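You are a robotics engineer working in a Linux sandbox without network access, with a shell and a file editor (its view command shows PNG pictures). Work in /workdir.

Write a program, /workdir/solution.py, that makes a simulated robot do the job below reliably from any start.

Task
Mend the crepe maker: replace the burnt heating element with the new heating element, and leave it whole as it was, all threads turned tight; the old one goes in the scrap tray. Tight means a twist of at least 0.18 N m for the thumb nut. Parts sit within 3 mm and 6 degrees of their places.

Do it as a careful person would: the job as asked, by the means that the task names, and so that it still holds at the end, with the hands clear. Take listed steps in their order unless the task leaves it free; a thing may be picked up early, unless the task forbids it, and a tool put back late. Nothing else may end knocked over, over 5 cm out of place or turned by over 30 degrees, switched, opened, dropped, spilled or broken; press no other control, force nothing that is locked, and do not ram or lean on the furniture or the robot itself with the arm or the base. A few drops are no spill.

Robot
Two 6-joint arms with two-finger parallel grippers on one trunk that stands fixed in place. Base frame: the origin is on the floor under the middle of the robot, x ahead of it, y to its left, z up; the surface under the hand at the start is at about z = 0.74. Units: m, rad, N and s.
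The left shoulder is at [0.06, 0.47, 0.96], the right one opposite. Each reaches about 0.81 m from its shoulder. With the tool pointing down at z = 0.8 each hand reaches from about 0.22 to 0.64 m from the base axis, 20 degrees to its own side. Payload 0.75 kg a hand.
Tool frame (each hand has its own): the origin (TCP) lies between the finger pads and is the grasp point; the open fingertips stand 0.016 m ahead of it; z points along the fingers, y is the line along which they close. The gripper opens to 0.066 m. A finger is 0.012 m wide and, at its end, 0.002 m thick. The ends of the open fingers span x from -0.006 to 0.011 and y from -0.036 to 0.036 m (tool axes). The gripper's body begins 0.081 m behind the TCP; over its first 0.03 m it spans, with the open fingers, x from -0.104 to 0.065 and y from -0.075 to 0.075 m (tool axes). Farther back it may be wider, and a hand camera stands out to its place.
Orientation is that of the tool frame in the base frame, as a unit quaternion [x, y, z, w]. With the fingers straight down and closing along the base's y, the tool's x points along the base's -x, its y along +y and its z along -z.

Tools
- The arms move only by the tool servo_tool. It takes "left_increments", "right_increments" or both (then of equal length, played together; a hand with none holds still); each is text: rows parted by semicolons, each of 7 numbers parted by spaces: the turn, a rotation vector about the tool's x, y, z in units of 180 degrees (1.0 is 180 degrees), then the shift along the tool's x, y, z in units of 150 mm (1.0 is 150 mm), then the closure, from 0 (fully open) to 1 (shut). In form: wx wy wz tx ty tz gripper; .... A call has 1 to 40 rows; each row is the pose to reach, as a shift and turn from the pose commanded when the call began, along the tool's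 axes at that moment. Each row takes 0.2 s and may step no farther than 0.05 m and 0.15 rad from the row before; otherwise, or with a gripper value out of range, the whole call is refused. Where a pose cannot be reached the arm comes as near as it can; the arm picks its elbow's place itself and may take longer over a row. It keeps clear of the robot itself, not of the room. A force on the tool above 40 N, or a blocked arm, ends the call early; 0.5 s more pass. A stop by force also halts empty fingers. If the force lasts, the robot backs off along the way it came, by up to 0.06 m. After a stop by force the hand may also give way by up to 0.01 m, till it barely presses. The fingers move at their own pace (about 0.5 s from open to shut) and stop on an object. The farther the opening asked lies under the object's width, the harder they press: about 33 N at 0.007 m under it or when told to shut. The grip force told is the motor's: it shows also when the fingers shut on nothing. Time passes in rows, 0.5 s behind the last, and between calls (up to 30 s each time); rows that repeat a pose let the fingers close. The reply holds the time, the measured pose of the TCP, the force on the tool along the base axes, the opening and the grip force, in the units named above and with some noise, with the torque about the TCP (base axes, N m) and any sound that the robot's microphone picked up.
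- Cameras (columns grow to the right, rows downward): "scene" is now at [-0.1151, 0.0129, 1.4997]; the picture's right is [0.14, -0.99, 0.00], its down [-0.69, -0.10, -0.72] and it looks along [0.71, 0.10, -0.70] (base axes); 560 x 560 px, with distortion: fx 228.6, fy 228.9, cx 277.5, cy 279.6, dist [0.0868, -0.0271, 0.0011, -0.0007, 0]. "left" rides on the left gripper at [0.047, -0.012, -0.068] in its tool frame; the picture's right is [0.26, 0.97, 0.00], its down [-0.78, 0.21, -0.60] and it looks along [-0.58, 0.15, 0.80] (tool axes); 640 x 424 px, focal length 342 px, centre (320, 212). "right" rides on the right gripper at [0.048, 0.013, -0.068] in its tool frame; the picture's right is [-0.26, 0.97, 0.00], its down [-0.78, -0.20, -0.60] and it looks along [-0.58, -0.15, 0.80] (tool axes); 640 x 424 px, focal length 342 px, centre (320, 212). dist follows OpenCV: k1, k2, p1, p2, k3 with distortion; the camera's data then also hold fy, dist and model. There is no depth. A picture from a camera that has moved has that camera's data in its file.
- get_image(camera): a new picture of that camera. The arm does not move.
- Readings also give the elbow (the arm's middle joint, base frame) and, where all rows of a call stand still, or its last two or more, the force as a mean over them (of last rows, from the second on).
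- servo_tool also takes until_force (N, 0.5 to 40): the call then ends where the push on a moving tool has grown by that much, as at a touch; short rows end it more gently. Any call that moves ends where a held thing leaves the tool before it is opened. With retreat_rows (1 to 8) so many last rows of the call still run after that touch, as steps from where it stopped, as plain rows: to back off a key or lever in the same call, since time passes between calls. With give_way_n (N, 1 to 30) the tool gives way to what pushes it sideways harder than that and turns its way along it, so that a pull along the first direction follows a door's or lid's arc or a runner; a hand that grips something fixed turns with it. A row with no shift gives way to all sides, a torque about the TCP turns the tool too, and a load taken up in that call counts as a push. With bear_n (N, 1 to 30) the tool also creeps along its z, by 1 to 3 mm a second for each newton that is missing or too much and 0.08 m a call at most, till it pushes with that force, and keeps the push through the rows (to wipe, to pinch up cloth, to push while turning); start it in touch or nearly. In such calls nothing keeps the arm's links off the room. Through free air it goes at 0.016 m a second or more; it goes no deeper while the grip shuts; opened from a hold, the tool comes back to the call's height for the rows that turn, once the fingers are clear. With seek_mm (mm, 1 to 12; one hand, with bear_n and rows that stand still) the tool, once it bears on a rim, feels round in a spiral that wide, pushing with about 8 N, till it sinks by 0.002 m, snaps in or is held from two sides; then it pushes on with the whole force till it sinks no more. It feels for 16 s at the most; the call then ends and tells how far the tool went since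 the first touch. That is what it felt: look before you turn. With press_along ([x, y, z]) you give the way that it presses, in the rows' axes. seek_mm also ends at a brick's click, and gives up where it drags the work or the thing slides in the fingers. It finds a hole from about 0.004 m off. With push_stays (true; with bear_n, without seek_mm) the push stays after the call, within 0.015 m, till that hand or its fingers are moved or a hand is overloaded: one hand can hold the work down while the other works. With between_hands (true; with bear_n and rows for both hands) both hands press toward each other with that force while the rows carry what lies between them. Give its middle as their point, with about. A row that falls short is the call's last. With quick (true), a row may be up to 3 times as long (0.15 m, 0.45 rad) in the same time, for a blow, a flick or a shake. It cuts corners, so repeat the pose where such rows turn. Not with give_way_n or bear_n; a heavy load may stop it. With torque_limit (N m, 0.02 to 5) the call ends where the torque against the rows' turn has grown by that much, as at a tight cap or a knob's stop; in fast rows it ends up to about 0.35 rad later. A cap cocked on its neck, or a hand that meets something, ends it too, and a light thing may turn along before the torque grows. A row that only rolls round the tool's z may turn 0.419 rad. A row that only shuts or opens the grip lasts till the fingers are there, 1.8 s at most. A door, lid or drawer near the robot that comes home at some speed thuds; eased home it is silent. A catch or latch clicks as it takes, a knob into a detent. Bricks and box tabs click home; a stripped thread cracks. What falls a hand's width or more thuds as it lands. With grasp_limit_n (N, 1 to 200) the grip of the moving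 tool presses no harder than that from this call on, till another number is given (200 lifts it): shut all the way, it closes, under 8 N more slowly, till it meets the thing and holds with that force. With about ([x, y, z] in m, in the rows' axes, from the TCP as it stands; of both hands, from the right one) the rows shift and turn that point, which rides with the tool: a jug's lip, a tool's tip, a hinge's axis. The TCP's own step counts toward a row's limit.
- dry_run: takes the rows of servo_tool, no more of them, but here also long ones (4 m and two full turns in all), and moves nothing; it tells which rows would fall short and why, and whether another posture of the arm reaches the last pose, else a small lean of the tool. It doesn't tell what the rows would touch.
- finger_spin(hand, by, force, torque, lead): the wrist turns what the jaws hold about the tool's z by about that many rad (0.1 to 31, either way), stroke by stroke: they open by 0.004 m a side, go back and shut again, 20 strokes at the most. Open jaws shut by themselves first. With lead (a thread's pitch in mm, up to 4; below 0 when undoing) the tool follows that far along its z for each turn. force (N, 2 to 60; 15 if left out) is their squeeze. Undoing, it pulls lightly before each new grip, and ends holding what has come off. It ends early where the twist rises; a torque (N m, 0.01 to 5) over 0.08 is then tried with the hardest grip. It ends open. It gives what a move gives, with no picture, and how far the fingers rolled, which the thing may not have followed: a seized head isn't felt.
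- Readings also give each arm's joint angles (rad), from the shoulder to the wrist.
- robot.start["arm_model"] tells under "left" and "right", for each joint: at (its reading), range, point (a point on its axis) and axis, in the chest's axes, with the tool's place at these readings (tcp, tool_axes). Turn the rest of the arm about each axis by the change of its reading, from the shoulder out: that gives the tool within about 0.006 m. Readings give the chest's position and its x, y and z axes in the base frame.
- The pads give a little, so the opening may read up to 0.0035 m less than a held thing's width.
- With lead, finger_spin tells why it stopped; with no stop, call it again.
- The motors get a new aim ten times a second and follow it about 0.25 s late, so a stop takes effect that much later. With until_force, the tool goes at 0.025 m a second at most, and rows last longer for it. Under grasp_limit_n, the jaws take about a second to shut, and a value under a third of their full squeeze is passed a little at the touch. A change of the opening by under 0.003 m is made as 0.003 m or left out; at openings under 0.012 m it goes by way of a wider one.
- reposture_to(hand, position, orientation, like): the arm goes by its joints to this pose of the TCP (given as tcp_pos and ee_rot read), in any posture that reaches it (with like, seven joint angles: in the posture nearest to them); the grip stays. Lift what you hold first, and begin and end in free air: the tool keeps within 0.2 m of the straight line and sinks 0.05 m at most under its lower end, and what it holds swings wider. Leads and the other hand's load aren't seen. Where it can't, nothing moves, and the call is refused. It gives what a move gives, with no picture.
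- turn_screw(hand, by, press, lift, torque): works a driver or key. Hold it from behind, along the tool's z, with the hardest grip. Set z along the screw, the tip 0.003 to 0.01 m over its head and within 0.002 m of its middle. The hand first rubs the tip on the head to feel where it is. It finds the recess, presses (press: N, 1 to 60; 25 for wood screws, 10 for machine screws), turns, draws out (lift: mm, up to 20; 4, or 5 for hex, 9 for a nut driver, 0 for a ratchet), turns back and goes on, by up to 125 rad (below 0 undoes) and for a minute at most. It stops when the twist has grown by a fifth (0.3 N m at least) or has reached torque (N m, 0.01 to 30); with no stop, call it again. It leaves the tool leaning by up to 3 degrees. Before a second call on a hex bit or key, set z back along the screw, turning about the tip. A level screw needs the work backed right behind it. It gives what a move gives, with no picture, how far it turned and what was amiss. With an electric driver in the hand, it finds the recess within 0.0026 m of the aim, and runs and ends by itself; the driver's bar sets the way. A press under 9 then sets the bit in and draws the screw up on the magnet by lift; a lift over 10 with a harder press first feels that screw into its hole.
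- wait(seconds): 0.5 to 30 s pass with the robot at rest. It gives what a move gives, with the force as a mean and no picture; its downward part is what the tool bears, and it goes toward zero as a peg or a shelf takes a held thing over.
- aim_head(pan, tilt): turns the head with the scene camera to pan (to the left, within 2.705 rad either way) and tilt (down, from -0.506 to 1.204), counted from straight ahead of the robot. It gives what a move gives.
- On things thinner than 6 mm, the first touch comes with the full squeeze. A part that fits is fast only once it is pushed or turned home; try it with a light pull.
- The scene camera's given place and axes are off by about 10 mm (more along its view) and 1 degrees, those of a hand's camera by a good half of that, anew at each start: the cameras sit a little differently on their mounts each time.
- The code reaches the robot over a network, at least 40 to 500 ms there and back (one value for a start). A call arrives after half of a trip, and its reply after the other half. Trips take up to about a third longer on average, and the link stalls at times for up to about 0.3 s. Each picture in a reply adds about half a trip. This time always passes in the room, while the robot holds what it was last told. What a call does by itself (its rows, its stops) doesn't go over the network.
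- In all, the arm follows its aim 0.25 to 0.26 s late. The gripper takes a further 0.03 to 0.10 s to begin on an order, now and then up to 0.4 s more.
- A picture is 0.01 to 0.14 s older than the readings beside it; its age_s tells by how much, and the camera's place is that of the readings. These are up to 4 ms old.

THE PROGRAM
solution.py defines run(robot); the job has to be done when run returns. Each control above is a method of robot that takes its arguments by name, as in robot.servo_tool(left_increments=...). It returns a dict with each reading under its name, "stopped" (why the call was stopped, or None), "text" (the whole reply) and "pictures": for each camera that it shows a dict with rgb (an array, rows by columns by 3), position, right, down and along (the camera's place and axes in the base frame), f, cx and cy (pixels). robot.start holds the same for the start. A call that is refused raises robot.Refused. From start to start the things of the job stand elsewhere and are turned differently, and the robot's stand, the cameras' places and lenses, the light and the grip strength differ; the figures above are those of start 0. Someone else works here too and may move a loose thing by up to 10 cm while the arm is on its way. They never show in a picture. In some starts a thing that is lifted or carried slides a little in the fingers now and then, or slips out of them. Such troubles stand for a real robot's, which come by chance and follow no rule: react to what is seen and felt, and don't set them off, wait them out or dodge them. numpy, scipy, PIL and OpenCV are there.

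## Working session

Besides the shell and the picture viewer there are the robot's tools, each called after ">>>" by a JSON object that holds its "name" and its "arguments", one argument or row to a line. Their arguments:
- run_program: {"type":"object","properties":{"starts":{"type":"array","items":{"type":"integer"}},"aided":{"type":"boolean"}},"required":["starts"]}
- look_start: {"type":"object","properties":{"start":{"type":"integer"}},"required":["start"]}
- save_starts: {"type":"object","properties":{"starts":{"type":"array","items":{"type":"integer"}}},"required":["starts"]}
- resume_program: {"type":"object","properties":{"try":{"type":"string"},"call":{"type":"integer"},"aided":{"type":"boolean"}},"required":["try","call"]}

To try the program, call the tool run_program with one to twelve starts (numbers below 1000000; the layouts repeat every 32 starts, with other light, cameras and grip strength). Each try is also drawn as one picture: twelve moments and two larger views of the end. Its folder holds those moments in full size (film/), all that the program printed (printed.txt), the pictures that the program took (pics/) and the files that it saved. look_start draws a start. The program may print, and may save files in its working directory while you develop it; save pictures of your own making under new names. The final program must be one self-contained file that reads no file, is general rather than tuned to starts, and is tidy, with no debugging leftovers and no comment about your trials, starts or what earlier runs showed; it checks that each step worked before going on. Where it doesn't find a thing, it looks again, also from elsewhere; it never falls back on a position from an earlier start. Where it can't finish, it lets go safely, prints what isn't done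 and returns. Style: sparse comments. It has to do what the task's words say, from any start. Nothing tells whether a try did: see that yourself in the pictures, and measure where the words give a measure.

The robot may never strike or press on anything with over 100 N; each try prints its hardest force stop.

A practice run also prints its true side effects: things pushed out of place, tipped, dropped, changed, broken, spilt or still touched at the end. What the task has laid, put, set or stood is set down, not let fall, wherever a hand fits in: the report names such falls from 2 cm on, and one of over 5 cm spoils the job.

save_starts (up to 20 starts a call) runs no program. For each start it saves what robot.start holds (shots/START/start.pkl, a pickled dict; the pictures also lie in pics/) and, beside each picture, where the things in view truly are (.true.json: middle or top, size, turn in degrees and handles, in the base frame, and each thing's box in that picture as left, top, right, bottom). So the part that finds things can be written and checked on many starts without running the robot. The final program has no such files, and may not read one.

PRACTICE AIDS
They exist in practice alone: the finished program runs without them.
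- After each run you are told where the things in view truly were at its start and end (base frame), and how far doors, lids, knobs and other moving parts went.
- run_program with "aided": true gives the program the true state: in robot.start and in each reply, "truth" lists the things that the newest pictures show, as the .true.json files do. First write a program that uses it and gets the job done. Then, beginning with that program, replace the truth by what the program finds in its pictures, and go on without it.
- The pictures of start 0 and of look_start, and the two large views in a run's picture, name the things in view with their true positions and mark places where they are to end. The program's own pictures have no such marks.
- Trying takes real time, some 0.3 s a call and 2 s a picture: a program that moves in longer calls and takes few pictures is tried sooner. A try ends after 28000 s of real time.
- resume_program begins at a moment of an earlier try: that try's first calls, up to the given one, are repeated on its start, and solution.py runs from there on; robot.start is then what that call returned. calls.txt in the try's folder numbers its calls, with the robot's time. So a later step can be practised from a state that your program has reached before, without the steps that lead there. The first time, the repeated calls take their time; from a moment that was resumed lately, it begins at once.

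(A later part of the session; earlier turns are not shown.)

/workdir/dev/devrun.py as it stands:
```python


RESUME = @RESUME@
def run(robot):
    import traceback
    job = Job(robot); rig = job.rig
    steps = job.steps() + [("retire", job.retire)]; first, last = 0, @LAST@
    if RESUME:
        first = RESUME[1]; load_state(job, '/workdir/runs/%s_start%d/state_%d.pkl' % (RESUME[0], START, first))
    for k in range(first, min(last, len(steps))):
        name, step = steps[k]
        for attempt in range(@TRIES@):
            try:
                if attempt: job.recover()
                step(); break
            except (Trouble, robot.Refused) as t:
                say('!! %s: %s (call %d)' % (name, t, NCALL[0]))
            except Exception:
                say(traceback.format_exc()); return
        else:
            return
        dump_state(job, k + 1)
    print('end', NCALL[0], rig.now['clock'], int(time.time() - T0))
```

```bash
cd /workdir; ls; cd dev; ls; wc -l src/*.py; cat build.sh; cat buildd.sh; ls ../runs | tail -8
```

```text
__pycache__
dev
pics
runs
shots
solution.py
start0
ba.py
base0.py
base1.py
build.sh
buildd.sh
devdrop.py
devhead.py
devrun.py
e.py
ecommon.py
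exp.sh
fing.py
fric.py
inner.py
inner2.py
k.py
kerr.py
kerr2.py
kin.py
lay.py
lg.sh
lib.py
mk.pkl
mk.py
mont.py
sim.py
src
src_old
src_v2
src_v3
src_v4
src_v4_bak
stiff.py
sub.py
t1.py
t10.py
t11.py
t12.py
t13.py
t14.py
t2.py
t3.py
t4.py
t5.py
t6.py
t7.py
t8.py
t9.py
tab.py
tab2.py
tables.pkl
vm.py
x1.py
z.py
    88 src/00_head.py
    50 src/10_kin.py
   322 src/20_vision.py
   132 src/30_shapes.py
   337 src/40_arm.py
    77 src/45_table.py
   222 src/50_planner.py
   208 src/55_looking.py
   330 src/60_handling.py
   117 src/65_nuts.py
   355 src/70_job.py
    23 src/90_run.py
  2261 total
#!/bin/bash
# usage: build.sh LAST TRIES [RESUME]   e.g. build.sh 99 3 "('020',5)"
cd /workdir/dev
( cat src/[0-8]*.py devhead.py; sed "s/@LAST@/$1/; s/@TRIES@/$2/; s/@RESUME@/${3:-None}/" devrun.py ) > ../solution.py
python3 -m py_compile ../solution.py
#!/bin/bash
# usage: buildd.sh CHANCE PLATE SEED [RESUME]
cd /workdir/dev
( cat src/[0-8]*.py devhead.py; sed "s/@CHANCE@/$1/; s/@PLATE@/$2/; s/@SEED@/$3/" devdrop.py; sed "s/@LAST@/${5:-99}/; s/@TRIES@/6/; s/@RESUME@/${4:-None}/" devrun.py ) > ../solution.py
python3 -m py_compile ../solution.py
015_start50
015_start53
015_start58
015_start62
016_start65
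016_start68
016_start69
016_start70
```

```bash
cd /workdir/dev; cat src/00_head.py src/10_kin.py src/20_vision.py
```

```text
"""Replaces the heating element of a crepe maker with two soft arms, guided by the hand cameras."""
import cv2
import numpy as np
from scipy.optimize import least_squares
from scipy.spatial.transform import Rotation

MM = 1e-3
DEG = np.pi / 180
TABLE = 0.74
SIDE = {'left': 1.0, 'right': -1.0}
X, Y, Z = np.eye(3)


# ---------------------------------------------------------------- poses

def tf(p=(0, 0, 0), w=(0, 0, 0)):
    T = np.eye(4)
    T[:3, :3] = cv2.Rodrigues(np.array(w, float))[0]
    T[:3, 3] = p
    return T


def inv(T):
    out = np.eye(4)
    out[:3, :3] = T[:3, :3].T
    out[:3, 3] = -T[:3, :3].T @ T[:3, 3]
    return out


def rx(a):
    return tf(w=(a, 0, 0))


def ry(a):
    return tf(w=(0, a, 0))


def rz(a):
    return tf(w=(0, 0, a))


def up(z):
    return tf((0, 0, z))


def rotvec(T):
    return Rotation.from_matrix(T[:3, :3]).as_rotvec()


def twist(T):
    return np.r_[T[:3, 3], rotvec(T)]


def apply(T, P):
    return np.asarray(P, float) @ T[:3, :3].T + T[:3, 3]


def norm(v):
    return np.linalg.norm(v, axis=-1)


def unit(v):
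    return v / (norm(v)[..., None] + 1e-12)


def wrap(a):
    return (a + np.pi) % (2 * np.pi) - np.pi


def yaw_of(T):
    return np.arctan2(T[1, 0] - T[0, 1], T[0, 0] + T[1, 1])


def tilt_of(T):
    return np.arccos(np.clip(T[2, 2], -1, 1))


def flat(x, y, z, yaw):
    return tf((x, y, z), (0, 0, yaw))


def levelled(T, point):
    """The level pose that leaves a point of a thing where it is."""
    return flat(*apply(T, point), yaw_of(T)) @ tf(-point)


def blend(A, B, t):
    return tf((B - A)[:3, 3] * t) @ A @ tf(w=rotvec(inv(A) @ B) * t)


# ---------------------------------------------------------------- arm geometry

LOW = np.array([-3.0, -1.75, 0.2, -2.4, 0.2, -3.0])
HIGH = np.array([3.0, 1.2, 3.05, 2.4, 2.17, 3.0])
UPPER, FORE, HAND = np.array([0.05955, 0, 0.3]), 0.3, 0.1998


def shoulder(side):
    return np.array([0.06, 0.47 * side, 0.96])


def links(side, q):
    A = [tf(shoulder(side), (0, 0, -side * q[0]))]
    A.append(A[-1] @ ry(q[1]))
    A.append(A[-1] @ tf(UPPER, (0, q[2], 0)))
    A.append(A[-1] @ tf((0, 0, FORE), (0, 0, -side * q[3])))
    A.append(A[-1] @ ry(q[4]))
    A.append(A[-1] @ tf((0, 0, HAND), (0, 0, -side * q[5])))
    return A


def forward(side, q):
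    return links(side, q)[-1]


def jacobian(side, q):
    A = links(side, q)
    axes = np.array([T[:3, 1] if i in (1, 2, 4) else -side * T[:3, 2] for i, T in enumerate(A)])
    return np.c_[np.cross(axes, [(A[-1] - T)[:3, 3] for T in A]), axes].T


def inverse(side, T):
    """Joints for a tool pose, elbow up; NaN where the wrist is out of reach."""
    w = T[:3, 3] - HAND * T[:3, 2] - shoulder(side)
    upper, crook = norm(UPPER), np.arctan2(UPPER[0], UPPER[2])
    cosine = (w @ w - upper ** 2 - FORE ** 2) / (2 * upper * FORE)
    if abs(cosine) > 1:
        return np.full(6, np.nan)
    bend, waist = np.arccos(cosine), np.arctan2(w[1], w[0])
    lift = np.arctan2(norm(w[:2]), w[2]) - np.arctan2(FORE * np.sin(bend), upper + FORE * cosine) - crook
    R = inv(rz(waist) @ ry(lift + bend + crook)) @ T
    return np.array([-side * waist, lift, bend + crook, -side * np.arctan2(R[1, 2], R[0, 2]),
                     np.arccos(np.clip(R[2, 2], -1, 1)), -side * np.arctan2(R[2, 1], -R[2, 0])])


def down(p, yaw=0.0, pitch=0.0):
    """Fingers down. At yaw 0 they close along y and the camera looks along +x; pitch tips them that way."""
    return tf(p) @ rz(yaw) @ ry(np.pi - pitch)


# ---------------------------------------------------------------- fitting outlines to pictures

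# Doubts of a pose, along and about its axes.
TRACKED = np.array([4 * MM] * 3 + [1 * DEG] * 3)
ROUGH = np.array([15 * MM] * 3 + [4 * DEG] * 3)
FAR = np.array([20 * MM, 20 * MM, 8 * MM, 1 * DEG, 1 * DEG, 5 * DEG])
LYING = np.array([8 * MM, 8 * MM, 3 * MM, 0.7 * DEG, 0.7 * DEG, 5 * DEG])
HELD = np.array([3 * MM] * 3 + [4 * DEG] * 3)
LOOSE = np.array([10 * MM] * 3 + [12 * DEG] * 3)


class Shape:
    """Outline samples and hiding solids of a rigid thing. Built in mm, kept in m."""

    def __init__(self, step=1.5):
        self.step, self.data, self.solids = step, np.zeros((0, 17)), []
        self.weight = 1.0

    def curve(self, P, T, length, r=0.0, side=0, faces=None, own=-1):
        row = np.zeros((len(P), 17))
        row[:, :3], row[:, 3:6] = P * MM, T
        row[:, 6:11] = r * MM, side, own, length / len(P) * MM, self.weight
        if faces is not None:
            row[:, 11:] = np.ravel(faces)
        self.data = np.vstack([self.data, row])

    def join(self, other, shift=np.zeros(3)):
        data = other.data.copy()
        data[:, :3] += shift
        data[data[:, 8] >= 0, 8] += len(self.solids)
        self.data = np.vstack([self.data, data])
        self.solids += [(kind, a + shift, b + shift * (1 if kind == 'box' else Z)) for kind, a, b in other.solids]
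        return self

    def line(self, a, b, **kw):
        a, b = np.array(a, float), np.array(b, float)
        n = max(2, int(norm(b - a) / self.step + 0.37))
        self.curve(a + np.outer((np.arange(n) + 0.5) / n, b - a), unit(b - a), norm(b - a), **kw)

    def circle(self, x, y, z, radius, span=(0, 2 * np.pi), **kw):
        length = radius * (span[1] - span[0])
        n = max(10, int(length / self.step + 0.37))
        a = span[0] + (np.arange(n) + 0.5) / n * (span[1] - span[0])
        c, s = np.cos(a), np.sin(a)
        self.curve(np.c_[x + radius * c, y + radius * s, z + 0 * a], np.c_[-s, c, 0 * a], length, **kw)

    def box(self, lo, hi, r=0.0, foot=True):
        lo, hi = np.minimum(lo, hi).astype(float), np.maximum(lo, hi).astype(float)
        self.solids.append(('box', (lo + 0.3 + 0.3 * r) * MM, (hi - 0.3 - 0.3 * r) * MM))
        for k, i, j in ((0, 1, 2), (1, 2, 0), (2, 0, 1)):
            for si, sj in ((-1, -1), (-1, 1), (1, -1), (1, 1)):
                if not foot and ((i == 2 and si < 0) or (j == 2 and sj < 0)):
                    continue
                a = lo + r
                a[i], a[j] = (hi[i] - r if si > 0 else a[i]), (hi[j] - r if sj > 0 else a[j])
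                b = a.copy()
                b[k] = hi[k] - r
                if r == 0:
                    self.line(a, b)
                    continue
                for side in (-1, 1):
                    self.line(a, b, r=r, side=side, faces=(si * np.eye(3)[i], sj * np.eye(3)[j]),
                              own=len(self.solids) - 1)

    def drum(self, x, y, r, z0, z1, foot=True, top=True):
        self.solids.append(('drum', np.array([x, y, z0 + 0.2]) * MM, np.array([r - 0.3, 0, z1 - 0.2]) * MM))
        for z in [z0] * foot + [z1] * top:
            self.circle(x, y, z, r)
        for side in (-1, 1):
            self.line((x, y, z0), (x, y, z1), r=r, side=side, own=len(self.solids) - 1)

    def hides(self, P, eye, own=-1):
        hidden = np.zeros(len(P), bool)
        D = eye - P
        D[np.abs(D) < 1e-9] = 1e-9
        for k, (kind, a, b) in enumerate(self.solids):
            t0, t1 = (a - P) / D, (b - P) / D
            near, far = np.minimum(t0, t1), np.maximum(t0, t1)
            if kind == 'box':
                near, far = near.max(1), far.min(1)
            else:
                o, d = P[:, :2] - a[:2], D[:, :2]
                dd = (d * d).sum(1)
                mid = -(o * d).sum(1) / dd
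                half2 = mid ** 2 - ((o * o).sum(1) - b[0] ** 2) / dd
                half = np.where(half2 > 0, np.sqrt(np.abs(half2)), -1.0)
                near, far = np.maximum(near[:, 2], mid - half), np.minimum(far[:, 2], mid + half)
            hidden |= (far > np.maximum(near, 0)) & (near < 1) & (own != k)
        return hidden

    def distance(self, P):
        """How far points lie outside the solids."""
        return np.min([np.maximum(a - P, P - b).max(1) if kind == 'box' else
                       np.max([norm(P[:, :2] - a[:2]) - b[0], a[2] - P[:, 2], P[:, 2] - b[2]], 0)
                       for kind, a, b in self.solids], 0)

    def cloud(self, T=np.eye(4)):
        return apply(T, self.data[::3, :3])

    def points(self, eye):
        d = self.data
        P, T, r = d[:, :3], d[:, 3:6], d[:, 6]
        across = eye - P
        across -= T * (across * T).sum(1)[:, None]
        sine = np.clip(r / (norm(across) + 1e-9), 0, 1)[:, None]
        across = unit(across)
        n = d[:, 7:8] * np.cross(T, across) * np.sqrt(1 - sine ** 2) + across * sine
        facing = ((n * d[:, 11:14]).sum(1) >= 0) & ((n * d[:, 14:17]).sum(1) >= 0)
        return P + r[:, None] * n, facing


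class Picture:
    """A camera picture with its lens, edge maps and a mask of the pixels that may be used."""

    def __init__(self, raw):
        self.rgb = np.ascontiguousarray(raw['rgb'])
        self.K = np.array([[raw['f'], 0, raw['cx']], [0, raw.get('fy', raw['f']), raw['cy']], [0, 0, 1.0]])
        if 'dist' in raw:
            self.rgb = cv2.undistort(self.rgb, self.K, np.array(raw['dist'], float))
        self.h, self.w = self.rgb.shape[:2]
        self.pose = tf(raw['position'], Rotation.from_matrix(np.c_[raw['right'], raw['down'], raw['along']]).as_rotvec())
        level = np.percentile(self.rgb[..., 1], 80) + 10.0
        self.soft = cv2.GaussianBlur(np.sqrt((self.rgb.astype(np.float32) + 4) / level), (0, 0), 0.8)
        self.free = np.ones((self.h, self.w), np.uint8)
        self.maps = {}

    def project(self, P):
        return P[..., :2] / np.maximum(P[..., 2:], 1e-3) * self.K.diagonal()[:2] + self.K[:2, 2] - 0.5

    def ray(self, uv):
        uv = np.asarray(uv, float)
        return np.concatenate([(uv + 0.5 - self.K[:2, 2]) / self.K.diagonal()[:2], np.ones_like(uv[..., :1])], -1)

    def on_level(self, uv, z):
        d = self.ray(uv) @ self.pose[:3, :3].T
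        return self.pose[:3, 3] + d * ((z - self.pose[2, 3]) / np.minimum(d[..., 2:], -1e-3))

    def pixel(self, P):
        return self.project(apply(inv(self.pose), P))

    def usable(self, uv, margin=3):
        u, v = np.round(uv[..., 0]).astype(int), np.round(uv[..., 1]).astype(int)
        inside = (u >= margin) & (u < self.w - margin) & (v >= margin) & (v < self.h - margin)
        return inside & (self.free[np.clip(v, 0, self.h - 1), np.clip(u, 0, self.w - 1)] > 0)

    def blank(self, shape, T):
        """Leaves out the edges of a thing that is known to be at the pose T."""
        for u, v in outline(self, shape, inv(self.pose) @ T, spacing=2.0)[2]:
            cv2.circle(self.free, (round(u), round(v)), 2, 0, -1)
        self.maps = {}

    def sample(self, uv, image=None):
        uv = uv.astype(np.float32)
        return cv2.remap(self.soft if image is None else image, uv[..., 0], uv[..., 1], cv2.INTER_LINEAR,
                         borderMode=cv2.BORDER_REPLICATE)

    def edge_maps(self, blur):
        """Nearness to an edge, for each of twelve directions."""
        if blur not in self.maps:
            soft = cv2.GaussianBlur(self.soft, (0, 0), 0.6)
            gx, gy = cv2.Sobel(soft, -1, 1, 0, scale=0.125), cv2.Sobel(soft, -1, 0, 1, scale=0.125)
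            xx, yy, xy = (cv2.GaussianBlur(g.sum(2), (0, 0), 1) for g in (gx * gx, gy * gy, gx * gy))
            angle = 0.5 * np.arctan2(2 * xy, xx - yy)
            size = np.sqrt(np.hypot(xx - yy, 2 * xy))
            size = size ** 2 / (size ** 2 + 0.035 ** 2) * self.free
            grow = cv2.getStructuringElement(cv2.MORPH_ELLIPSE, (blur | 1, blur | 1))
            maps = []
            for k in range(12):
                m = (size * np.cos(angle - k * np.pi / 12) ** 24).astype(np.float32)
                m = cv2.GaussianBlur(cv2.dilate(m, grow), (0, 0), max(0.5, blur / 2.5))
                maps.append(np.pad((m - 0.6 * cv2.blur(m, (41, 41))) * self.free, 1))
            self.maps[blur] = np.array(maps)
        return self.maps[blur]

    def support(self, uv, normal, blur):
        k = np.round(np.arctan2(normal[..., 1], normal[..., 0]) * 12 / np.pi).astype(int) % 12
        u = np.clip(uv[..., 0] + 1.5, 0, self.w + 1).astype(int)
        v = np.clip(uv[..., 1] + 1.5, 0, self.h + 1).astype(int)
        return self.edge_maps(blur)[k, v, u]

    def edges_near(self, uv, normal, reach):
        """Offsets along the normals, and strengths, of the edges that cross them."""
        pitch = 0.5 if reach < 5 else 1.0
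        s = np.arange(-reach - 1.5, reach + 1.6, pitch)
        line = uv[:, None] + s[None, :, None] * normal[:, None]
        along = normal[:, None, ::-1] * (1, -1)
        profile = sum(self.sample(line + t * along) for t in (-1.5, 0, 1.5)) / 3
        g = norm(profile[:, 2:] - profile[:, :-2]) / (2 * pitch)
        a, b, c = g[:, :-2], g[:, 1:-1], g[:, 2:]
        peak = (b > a) & (b >= c) & (b > 0.012) & self.usable(line[:, 2:-2], 1)
        offset = s[2:-2] + pitch * np.clip(0.5 * (a - c) / np.minimum(a - 2 * b + c, -1e-9), -0.5, 0.5)
        return offset, np.where(peak, b ** 2 / (b ** 2 + 0.03 ** 2) * np.sqrt(b / (g.max(1)[:, None] + 1e-9)), 0)


def outline(pic, shape, T, others=(), spacing=3.0, margin=None):
    """The visible samples of a shape at pose T in the camera: rows, points, pixels, normals, weights."""
    eye = inv(T)[:3, 3]
    P, ok = shape.points(eye)
    C = apply(T, P)
    uv = pic.project(C)
    run = pic.project(C + shape.data[:, 9:10] * (shape.data[:, 3:6] @ T[:3, :3].T)) - uv
    length = np.minimum(norm(run), spacing)
    ok &= (C[:, 2] > 0.02) & (np.diff(np.floor(np.cumsum(length) / spacing + 1e-6), prepend=0) > 0)
    ok &= pic.usable(uv) if margin is None else (np.abs(uv - pic.K[:2, 2]) < pic.K[:2, 2] + margin).all(1)
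    rows = np.flatnonzero(ok)
    rows = rows[~shape.hides(P[rows], eye, shape.data[rows, 8])]
    for other, place in others:
        back = inv(place)
        rows = rows[~other.hides(apply(back, C[rows]), back[:3, 3])]
    return rows, P[rows], uv[rows], unit(run[rows])[:, ::-1] * (1, -1), shape.data[rows, 10]


class Fit:
    """A pose in a camera, how sure it is, and how much of the outline the picture bears out."""

    def __init__(self, T, info, share=0.0, count=0.0):
        self.T, self.info, self.share, self.count = T, info, share, count
        self.merit = count * (2 - 1 / max(share, 0.01))


def refine(pic, shape, T, spread, others=(), reaches=(12, 8, 5, 3, 2), prior=None):
    """Pulls the outline onto the picture's edges. spread: doubt of the prior along and about the shape's axes."""
    prior = T if prior is None else prior
    stiff = np.diag(1 / np.square(spread)) if np.ndim(spread) == 1 else spread
    fit = Fit(T, np.zeros((6, 6)))
    for reach in reaches:
        rows, P, uv, normal, weight = outline(pic, shape, T, others)
        if len(rows) < 6:
            return Fit(T, np.zeros((6, 6)))
        offset, strength = pic.edges_near(uv, normal, reach)
        for scale in (reach / 1.5, reach / 2.2, reach / 3, reach / 3):
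            C = apply(T, P)
            miss = offset - ((pic.project(C) - uv) * normal).sum(1)[:, None]
            vote = strength / (1 + (miss / scale) ** 2) ** 2
            best = vote.argmax(1)[:, None]
            miss, vote = np.take_along_axis(miss, best, 1)[:, 0], np.take_along_axis(vote, best, 1)[:, 0]
            slope = np.c_[normal, -(normal * C[:, :2]).sum(1) / C[:, 2]] * (pic.K[0, 0] / C[:, 2:]) @ T[:3, :3]
            J = np.c_[slope, np.cross(P, slope)]
            w = vote * weight / (1.0 + scale ** 2)
            info = J.T @ (J * w[:, None])
            step = np.linalg.solve(info + stiff, J.T @ (w * miss) - stiff @ twist(inv(prior) @ T))
            T = T @ tf(step[:3], step[3:])
        good = ((strength > 0.2) & (np.abs(miss[:, None] + offset - np.take_along_axis(offset, best, 1)) < 1.3)).any(1)
        fit = Fit(T, info, float(good @ weight / weight.sum()), float(good @ weight))
    return fit


def swing(pic, shape, T, others=(), reach=48, rolls=(0,), zooms=(1,), keep=3):
    """Poses that fit best when the camera is swung by up to reach pixels."""
    blur = 5 if reach > 20 else 3
    steps = np.arange(-reach, reach + 1, blur - 1.0)
    shifts = np.stack(np.meshgrid(steps, steps), -1).reshape(-1, 2)
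    rows, P, uv, normal, weight = outline(pic, shape, T, others, spacing=6.0, margin=60)
    if len(rows) < 6:
        return [T]
    C = apply(T, P)
    middle = unit(unit(C).mean(0))
    turns = Rotation.from_rotvec(np.c_[-shifts[:, 1], shifts[:, 0], 0 * shifts[:, 0]] / pic.K[0, 0]).as_matrix()
    found = []
    for roll in rolls:
        for zoom in zooms:
            move = tf(middle * (zoom - 1) * norm(C).mean(), middle * roll)
            score = pic.support(pic.project(apply(move, C) @ turns.transpose(0, 2, 1)), normal, blur) @ weight
            grid = score.reshape(len(steps), -1).astype(np.float32)
            for k in np.flatnonzero(grid == cv2.dilate(grid, np.ones((3, 3)))):
                found.append((score[k], k, move))
    found.sort(key=lambda f: -f[0])
    return [tf(w=Rotation.from_matrix(turns[k]).as_rotvec()) @ move @ T for _, k, move in found[:keep]]


def find(pic, shape, T, spread, others=(), reach=18):
    """Fits a shape that is expected near the pose T, given in the base frame like those of the things that hide it."""
    back = inv(pic.pose)
    T, others = back @ T, [(other, back @ P) for other, P in others]
    steps = np.arange(-(reach // 40), reach // 40 + 1)
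    starts = [T] + swing(pic, shape, T, others, reach, 0.06 * steps, 1 + 0.045 * steps, keep=len(steps) + 1)
    return max((refine(pic, shape, S, spread, others, prior=T) for S in starts), key=lambda f: f.count)


def scan(pic, shape, poses, size, blur, keep=6, face_on=0.0):
    """Those of the poses, each shifted level by up to size, that fit the picture best; four to a place at most.
    face_on is the least cosine between a pose's z axis and the line of sight."""
    back = inv(pic.pose)
    pitch = (blur - 1) * max((back @ poses[0])[2, 3], 0.1) / pic.K[0, 0]
    axes = [np.arange(-half, half + pitch, pitch) for half in np.broadcast_to(size, 2)]
    grid = np.stack(np.meshgrid(*axes, [0.0], indexing='ij'), -1).reshape(-1, 3)
    found, best = [], []
    for pose in poses:
        rows, P, uv, normal, weight = outline(pic, shape, back @ pose, spacing=4.0, margin=np.inf)
        if len(rows) < 6:
            continue
        few = slice(None, None, len(rows) // 90 + 1)
        C = (apply(back @ pose, P[few])[None] + (grid @ back[:3, :3].T)[:, None]).astype(np.float32)
        score = pic.support(pic.project(C), normal[few], blur) @ weight[few] / weight[few].sum()
        score *= np.abs(unit(C.mean(1)) @ (back @ pose)[:3, 2]) >= face_on
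        field = score.reshape(len(axes[0]), -1).astype(np.float32)
        peaks = np.flatnonzero(field == cv2.dilate(field, np.ones((5, 5))))
        found += [(score[k], tf(grid[k]) @ pose) for k in peaks[np.argsort(-score[peaks])[:4]]]
    for _, T in sorted(found, key=lambda f: -f[0]):
        if len(best) < keep and sum(norm(pic.pixel(T[:3, 3]) - pic.pixel(B[:3, 3])) < 4 * blur for B in best) < 4:
            best.append(T)
    return best


def spin(pic, shape, core, T):
    """Fits the round core of a shape near T, and turns the shape about it to where it fits best."""
    T = find(pic, core, T, LOOSE).T

    def score(turned):
        rows, P, uv, normal, weight = outline(pic, shape, turned, margin=np.inf)
        return (pic.support(uv, normal, 7) - 0.25 * pic.usable(uv)) @ weight / (weight.sum() + 1e-9)

    return pic.pose @ max((T @ rz(a) for a in np.arange(0, 360, 4) * DEG), key=score)


def in_view(pic, shape, T, others):
    """The share of a shape's outline that shows in the usable part of the picture."""
    back = inv(pic.pose)
    shown = outline(pic, shape, back @ T, [(other, back @ P) for other, P in others])[4]
    return shown.sum() / (outline(pic, shape, back @ T, margin=np.inf)[4].sum() + 1e-9)
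```

```bash
cd /workdir/dev; cat src/30_shapes.py src/40_arm.py
```

```text
# ---------------------------------------------------------------- the things, in mm

MOUNT = {'left': tf((0.0476, -0.0126, -0.068), (-0.5435, -0.4183, 1.2643)),
         'right': tf((0.0476, 0.0126, -0.068), (-0.4479, -0.5818, 1.759))}


def finger_corners(opening, back):
    """The four corners of a finger's cross-section, back mm behind its tip."""
    y, z = opening / 2 / MM, 16 - back
    return np.array([(x, y + thick, z) for thick in (0.099 * back, 2.08 + 0.432 * back)
                     for x in (7.73 + 0.203 * back, -2.06 - 0.359 * back)])


def fingers_shape(opening):
    s = Shape(1.0)
    for mirror in ((1, 1, 1), (1, -1, 1)):
        tip, near, mid, far = (finger_corners(opening, back) * mirror for back in (0, 1, 26, 40))
        s.line(tip[0], tip[1])
        s.line(near[1], far[1])
        s.line(near[2], mid[2])
    return s


def mask_fingers(pic, mount, opening):
    for mirror in ((1, 1, 1), (1, -1, 1)):
        base = np.array([(x, opening / 2 / MM + y, z) for x in (-25, 30) for y in (4, 32) for z in (-22, -55)])
        for P in (np.vstack([finger_corners(opening, back) for back in (0, 62)]), base):
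            uv = pic.project(apply(inv(mount), P * mirror * MM))
            hull = cv2.convexHull(np.clip(uv, -5000, 5000).astype(np.int32))
            cv2.fillConvexPoly(pic.free, hull, 0)
            cv2.polylines(pic.free, [hull], True, 0, 7)


def housing_shape():
    s = Shape()
    s.box((-148, -117.9, 4.2), (148, 117.9, 60.8), r=3.5)
    for g in (-1, 1):
        s.line((147.7 * g, -114, 58.8), (147.7 * g, 114, 58.8))
        s.line((-144, 117.6 * g, 58.8), (144, 117.6 * g, 58.8))
    s.circle(0, 0, 60.5, 99.8)
    for x in (-130, 130):
        s.drum(x, 0, 11.9, 60.5, 103.4)
        s.drum(x, 0, 2.85, 103.4, 122, foot=False, top=False)
    s.drum(0, 0, 9, 61.5, 74.6, top=False)
    s.drum(0, 0, 2.85, 74.6, 97.5, foot=False, top=False)
    s.box((-21.8, -89.8, 60.5), (21.8, -60.2, 65.8), foot=False)
    return s


def disc_shape():
    s = Shape()
    s.drum(0, 0, 109.4, 33.2, 42.3)
    s.drum(0, 0, 107.7, 0, 33.2, top=False)
    return s


def plate_shape():
    s = disc_shape()
    for g in (-1, 1):
        s.box((100 * g, -17.9, 31), (165 * g, 17.9, 36.5))
        s.box((157.3 * g, -27.7, 21.2), (176.8 * g, 27.7, 41.6), r=3.7)
        s.circle(130 * g, 0, 36.6, 3.9)
    return s


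def nut_shape():
    s = Shape(1.0)
    s.drum(0, 0, 13.75, 6.3, 18.1)
    s.drum(0, 0, 7.6, 0, 6.3, top=False)
    for z in (0, 18.1):
        s.circle(0, 0, z, 3.05)
    return s


def bar_shape():
    s = Shape()
    s.box((-79.7, -10, 0), (79.7, 10, 10))
    for x in (-50, 0, 50):
        for z in (0, 10):
            s.circle(x, 0, z, 3.63)
    return s


def ring_shape():
    s = Shape()
    for side in (-1, 1):
        s.circle(0, 0, 4.2, 71.9, r=3.9, side=side)
    return s


def element_shape():
    s = ring_shape()
    s.weight = 2.5
    s.box((-19.9, -87.8, 0.5), (19.9, -62.1, 24.6))
    return s


def tray_shape():
    s = Shape(3.0)
    s.box((-110, -107.5, 0), (110, 107.5, 22))
    return s


def patch(x, y0, y1):
    """Points that cover a rectangle on the table."""
    axes = [np.linspace(a, b, int((b - a) / 18) + 2) for a, b in ((-x, x), (y0, y1))]
    return np.stack(np.meshgrid(*axes, [0.0]), -1).reshape(-1, 3) * MM


def hoops(*radii):
    angles = [np.linspace(0, 2 * np.pi, int(r / 2.5) + 2)[1:] for r in radii]
    return np.vstack([r * MM * np.c_[np.cos(a), np.sin(a), 0 * a] for r, a in zip(radii, angles)])


def attitudes(yaws, pitches, rolls=(0,)):
    return [rz(yaw * DEG) @ ry(pitch * DEG) @ rx(roll * DEG) for roll in rolls for pitch in pitches for yaw in yaws]


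HOUSING, PLATE, NUT, BAR = housing_shape(), plate_shape(), nut_shape(), bar_shape()
ELEMENT, TRAY = element_shape(), tray_shape()

# For finding a thing anew: its round core, its middle, and the ways in which it may have come to lie.
CORES = {ELEMENT: ring_shape(), PLATE: disc_shape()}
MIDDLES = {NUT: 12.2 * MM * Z, BAR: 5 * MM * Z, ELEMENT: 4.2 * MM * Z, PLATE: 33 * MM * Z, TRAY: 11 * MM * Z}
RESTS = {NUT: attitudes([0], (0, 46, 90, 180)), BAR: attitudes([0], [0], (0, 90)), ELEMENT: attitudes([0], [0])}
ATTITUDES = {NUT: attitudes([0], (0, 180)) + attitudes(range(0, 360, 30), (46, 90)),
             BAR: attitudes(range(0, 180, 8), (0, -22, 22, -45, 45), (0, 90)),
             ELEMENT: [A for k in range(6) for A in attitudes(np.linspace(0, 360, 5 * k + 2)[1:], [13 * k])],
             PLATE: attitudes([0], [0]) + attitudes(range(0, 360, 45), (12, 24)),
             TRAY: attitudes(range(0, 90, 8), [0])}


# ---------------------------------------------------------------- the robot

class Trouble(Exception):
    pass


FRICTION = np.array([5, 9, 7, 4, 3, 6]) * 1e-3
SLACK = np.array([0, 20, 0, 0, 0, 6]) * 1e-3
STIFFNESS = np.array([75, 180, 180, 50, 130, 20])
ARM_DOUBT = [0.02, 0.012, 0.018, 0.05, 0.04, 0.05] + [0.7 * MM] * 3 + [0.2 * DEG] * 3
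OPEN = 0.066


def closure(opening):
    return float(np.clip(1 - opening / OPEN, 0, 1))


class Rig:
    def __init__(self, robot):
        self.robot, self.now = robot, robot.start
        self.state = np.zeros(24)
        self.doubt = np.diag(np.square(ARM_DOUBT * 2 + [0] * 6))
        self.anchor = np.eye(4)
        self.left, self.right = Arm(self, 'left', 0), Arm(self, 'right', 12)

    def call(self, tool, **arguments):
        self.now = {**self.now, **getattr(self.robot, tool)(**arguments)}
        return self.now

    def set_anchor(self, T):
        """Takes a thing that stands level at a known height, somewhere near T, as the mark to learn from."""
        self.anchor = flat(*T[:2, 3], TABLE, yaw_of(T))
        self.doubt[24:], self.doubt[:, 24:] = 0, 0
        self.doubt[24:, 24:] = np.diag(np.square([0.05, 0.05, 0.5 * MM, 0.1 * DEG, 0.1 * DEG, 0.3]))

    def picture(self, camera):
        return Picture(self.call('get_image', camera=camera)['pictures'][camera])

    def play(self, aims, free=False, **options):
        """Plays a list of commanded poses and finger openings for each arm. False if it was cut short."""
        count = max(len(steps) for steps in aims.values())
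        aims = {arm: arm.script(steps, count) for arm, steps in aims.items()}
        for k in range(0, count, 40):
            before = {arm: arm.q for arm in aims}
            rows = {arm.name + '_increments': arm.rows(path[k:k + 40]) for arm, path in aims.items()}
            reply = self.call('servo_tool', **rows, **options)
            cut = bool(reply['stopped']) or 'out of reach' in reply['text']
            for arm, path in aims.items():
                arm.aim = path[k:k + 40][-1][0]
                if cut:
                    arm.aim = arm.read_pose()
                elif free and k + 40 >= count:
                    arm.rebase(before[arm])
            lost = [part for part in map(Arm.lost_load, aims) if part]
            if lost:
                raise Trouble('the %s has slipped out of the fingers' % lost[0].name)
            if cut:
                return False
        return True

    def move(self, aims, free=False):
        if not self.play(aims, free):
            raise Trouble('a move was cut short (%s)' % (self.now['stopped'] or 'out of reach'))

    def ease(self, *arms):
        """Stops pressing."""
        self.play({arm: [blend(arm.aim, arm.read_pose(), t) for t in (0.5, 1)] for arm in arms})


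class Arm:
    """One arm. Poses are true ones: what the joints read, corrected by what the camera has shown."""

    def __init__(self, rig, name, first):
        self.rig, self.name, self.side, self.first = rig, name, SIDE[name], first
        self.aim = self.read_pose()
        self.grip = closure(self.opening)
        self.mount = MOUNT[name]
        self.way = np.zeros(6)
        self.load, self.carried, self.span = None, np.eye(4), 0.0
        self.views = 0

    @property
    def error(self):
        """Offsets of the six joints and of the camera's mount."""
        return self.rig.state[self.first:self.first + 12]

    def read(self, what):
        return self.rig.now[self.name + '_' + what]

    def read_pose(self):
        return tf(self.read('tcp_pos'), Rotation.from_quat(self.read('ee_rot')).as_rotvec())

    @property
    def opening(self):
        return self.read('opening')

    def joints_of(self, T):
        q = inverse(self.side, T)
        read = np.delete(self.read('joint angles'), 2)
        return q if np.abs(q - read).max() < 0.1 else read

    @property
    def q(self):
        return self.joints_of(self.read_pose())

    def true(self, q):
        return forward(self.side, q + self.error[:6])

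    @property
    def pose(self):
        return self.true(self.q)

    @property
    def load_pose(self):
        return self.camera(self.q) @ self.carried

    def placing(self, P):
        """The tool pose that brings the load to the pose P."""
        return P @ inv(self.load_pose) @ self.pose

    def solve(self, T):
        return inverse(self.side, T) - self.error[:6]

    def reaches(self, *poses, spare=0.0):
        q, margin = np.array([self.solve(T) for T in poses]), spare * np.array([0.1, 0.1, 0.45, 0.1, 0.1, 0.1])
        return bool(np.all(q > LOW + margin) and np.all(q < HIGH - margin))

    def holds(self, width):
        return abs(self.opening - width) < 0.0045

    def lost_load(self):
        part = self.load
        if part and self.grip == 1 and self.opening < self.span - 0.006:
            part.pose, part.astray, self.load = self.load_pose, True, None
            return part
        return None

    def sag(self, q):
        """How far the joints have to be led to bear the load."""
        return jacobian(self.side, q)[2] * self.load.weight / STIFFNESS if self.load and self.load.weight else 0.0

    def lead(self):
        return self.joints_of(self.aim) - self.q - self.sag(self.q)

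    def rebase(self, before):
        """After a move through free air the command can only be a friction's breadth from the joints."""
        q, lead = self.q, np.clip(self.lead(), -1.4 * FRICTION, 1.4 * FRICTION)
        self.aim = forward(self.side, q + self.sag(q) + np.where(np.abs(q - before) > 0.012, self.way * FRICTION, lead))

    def script(self, steps, count):
        aim, out = self.aim, []
        for step in steps:
            if np.ndim(step):
                aim = step
            else:
                self.grip = closure(step)
            out.append((aim, self.grip))
        return out + out[-1:] * (count - len(out))

    def rows(self, script):
        back = inv(self.aim)
        return '; '.join(' '.join('%.6f' % v for v in (*rotvec(back @ T) / np.pi, *(back @ T)[:3, 3] / 0.15, grip))
                         for T, grip in script)

    def aims(self, joints):
        """Commands that lead each joint by its friction, so that the tool follows the path."""
        q, lead, out = self.q, np.clip(self.lead(), -2 * FRICTION, 2 * FRICTION), []
        for target in joints:
            moves = np.abs(target - q) > 2.5e-3
            self.way = np.where(moves, np.sign(target - q), self.way)
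            lead = np.where(moves, self.way * FRICTION, lead)
            q = np.where(moves, target, q)
            out.append(forward(self.side, q + lead + self.sag(q)))
        return out

    def straight(self, A, B, step):
        move = twist(inv(A) @ B)
        n = int(max(norm(move[:3]) / step, norm(move[3:]) / 0.1)) + 1
        return [self.solve(blend(A, B, k / n)) for k in range(1, n + 1)]

    def arc(self, A, B):
        """Joints from pose A to pose B: straight for a load if the arm can, else an arc that never dips below both.
        A long roll is made first, by itself."""
        a, b = self.solve(A), self.solve(B)
        n = int(max(np.abs(b - a)[:5].max() / 0.09, norm((B - A)[:3, 3]) / 0.03)) + 1
        excess = b[5] - a[5] - np.clip(b[5] - a[5], -0.06 * n - 0.3, 0.06 * n + 0.3)
        rolls = int(np.ceil(abs(excess) / 0.39))
        joints = [a + np.eye(6)[5] * excess * k / rolls for k in range(rolls + 1)] if rolls else []
        a = a + np.eye(6)[5] * excess
        middle = apply(inv(self.pose) @ self.load_pose, self.load.middle) if self.load else np.zeros(3)
        for n in range(n, 99):
            poses = [self.true(a + (b - a) * k / n) for k in range(n + 1)]
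            line = np.linspace(apply(poses[0], middle), apply(B, middle), n + 1)
            direct = [tf(p - apply(T, middle)) @ T for p, T in zip(line, poses)]
            if self.load and self.reaches(*direct, spare=-0.3):
                poses = direct
            else:
                poses = [up(max(0, min(A[2, 3], B[2, 3]) - T[2, 3])) @ T for T in poses]
            steps = np.array([twist(inv(S) @ T) for S, T in zip(poses, poses[1:])])
            if norm(steps[:, :3]).max() < 0.033 and norm(steps[:, 3:]).max() < 0.115:
                break
        return joints + [self.solve(T) for T in poses[1:]]

    def checked(self, joints):
        if np.isnan(joints).any() or (np.abs(np.clip(joints[-1], LOW, HIGH) - joints[-1]) > 0.1).any():
            raise Trouble('a pose is out of reach of the %s arm' % self.name)
        return self.aims(joints)

    def eased(self, joints):
        """Slows a fast path at its end, so that the arm does not run past it."""
        last = joints[-1] - ([self.q] + joints)[-2]
        fast = np.abs(last[:5]).max() > 0.028
        return self.checked(joints[:-1] + [joints[-1] - last * k for k in ((0.5, 0.17, 0) if fast else [0])])

    def path(self, poses, step=0.02):
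        return self.eased([q for A, B in zip([self.pose] + list(poses), poses) for q in self.straight(A, B, step)])

    def above(self, T, height):
        """The pose T raised to a height, or as far as the arm reaches."""
        poses = (up(share * max(0, height - T[2, 3])) @ T for share in (1, 0.85, 0.7, 0.5, 0.25))
        return next((P for P in poses if self.reaches(P, spare=-0.3)), T)

    def route(self, T, height=0.0):
        """Up, across with the tool no lower than height, and down."""
        A, B = self.above(self.pose, height), self.above(T, height)
        self.checked([self.solve(A), self.solve(B)])
        return self.eased(self.straight(self.pose, A, 0.03) * int(height > self.pose[2, 3]) + self.arc(A, B)
                          + self.straight(B, T, 0.03) * int(height > T[2, 3]))

    def swing(self, T, height=0.0):
        self.rig.move({self: self.route(T, height)}, free=True)

    def line(self, *poses, step=0.02, free=True):
        self.rig.move({self: self.path(poses, step)}, free)

    def fingers(self, opening):
        self.rig.play({self: [opening]})

    def joint_steps(self, point, shift, turn=None):
        """Steps of the shoulder and the wrist that shift a point held by the hand and turn it about the vertical."""
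        J = jacobian(self.side, self.q + self.error[:6])
        J = np.vstack([J[:3] + np.cross(J[3:].T, point - self.pose[:3, 3]).T, J[5]])
        used, wanted = ([1, 3, 4], shift) if turn is None else ([1, 3, 4, 5], np.r_[shift, turn])
        steps = np.zeros(6)
        steps[used] = np.linalg.solve(J[:len(used), used], wanted)
        return steps

    def nudged(self, steps):
        """Commands for small steps of single joints; one that turns back first takes up its slack."""
        way = np.where(steps != 0, np.sign(steps), self.way)
        start, self.way = self.joints_of(self.aim) + (way - self.way) / 2 * SLACK, way
        n = int(np.abs(steps).max() / 0.012) + 1
        return [forward(self.side, start + steps * k / n) for k in range(1, n + 1)]

    def pressing(self, T, force):
        """The command that holds the tool at T while it exerts a force."""
        q = self.solve(T)
        return forward(self.side, q + jacobian(self.side, q)[:3].T @ force / STIFFNESS)

    def settle(self, T, tolerance=1.8 * MM):
        for _ in range(2):
            miss = (self.pose - T)[:3, 3]
            if norm(miss) < tolerance:
                return
            if miss[2] > 4 * MM and self.read('force')[2] > 12:
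                raise Trouble('the fingers have come down on something')
            self.line(T)

    def approach(self, T):
        """Lines up with the pose T and goes there along the fingers."""
        x, y, z = apply(inv(T), self.pose[:3, 3])
        if np.hypot(x, y) > 6 * MM:
            self.line(T @ up(z), step=0.012)
        self.line(*[T @ up(max(z, -0.025))] * int(np.hypot(x, y) > 3 * MM), T, step=0.012)
        self.settle(T)

    # the camera

    def camera(self, q):
        return self.true(q) @ tf(self.error[6:9], self.error[9:]) @ self.mount

    def look(self, mask=True):
        pic = self.rig.picture(self.name)
        pic.q = self.q
        pic.pose = self.camera(pic.q)
        if mask:
            mask_fingers(pic, self.mount, self.opening)
        return pic

    def view(self, target, distance, yaw, pitch=0.0, row=0.25):
        """The tool pose that shows a point above the middle of the picture."""
        T = down((0, 0, 0), yaw, pitch)
        return tf(np.asarray(target) - apply(T @ self.mount, unit(np.array([0, -row, 1])) * distance)) @ T

    def find_mount(self):
        """Finds where the camera sits, from the fingers' outline at two openings."""
        prior, spread = inv(MOUNT[self.name]), np.array([4 * MM] * 3 + [0.4 * DEG] * 3)
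        stiff = np.diag(spread ** -2)
        for opening in (OPEN, 0.036):
            self.fingers(opening)
            pic, shape = self.look(mask=False), fingers_shape(self.opening)
            starts = swing(pic, shape, prior, zooms=(0.88, 0.94, 1, 1.06, 1.12), keep=8) if opening == OPEN else [prior]
            fit = max((refine(pic, shape, T, stiff, prior=prior) for T in starts), key=lambda f: f.count)
            log('mount %.2f' % fit.share, mmdeg(MOUNT[self.name] @ fit.T))
            if fit.share < 0.8:
                self.fingers(OPEN)
                return False
            prior, stiff = fit.T, stiff + fit.info
        self.mount = inv(prior)
        self.fingers(OPEN)
        return True

    def learn(self, pic, fit, creep=0.0):
        """Kalman update of the arms' offsets and the anchor's pose from a view of the anchor."""
        rig = self.rig
        P, joints = rig.doubt, np.arange(6) + self.first
        P[joints, joints] += 0.7e-3 ** 2
        P[[24, 25, 29], [24, 25, 29]] += np.square([1, 1, 6]) * creep ** 2
        state, anchor = rig.state, rig.anchor

        def residual(x):
            rig.state = state + x[:24]
            return twist(inv(fit.T) @ inv(self.camera(pic.q)) @ anchor @ tf(x[24:27], x[27:]))

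        R = 4 * np.linalg.inv(fit.info + np.eye(6)) + np.diag(np.square([0.2 * MM] * 3 + [0.1 * DEG] * 3))
        x = np.zeros(30)
        for _ in range(2):
            r = residual(x)
            H = np.array([(residual(x + 1e-5 * e) - r) / 1e-5 for e in np.eye(30)]).T
            K = P @ H.T @ np.linalg.inv(H @ P @ H.T + R)
            x = K @ (H @ x - r)
        rig.state, rig.anchor = state + x[:24], anchor @ tf(x[24:27], x[27:])
        rig.doubt = P - K @ H @ P
        self.views += 1
        pic.pose = self.camera(pic.q)
```

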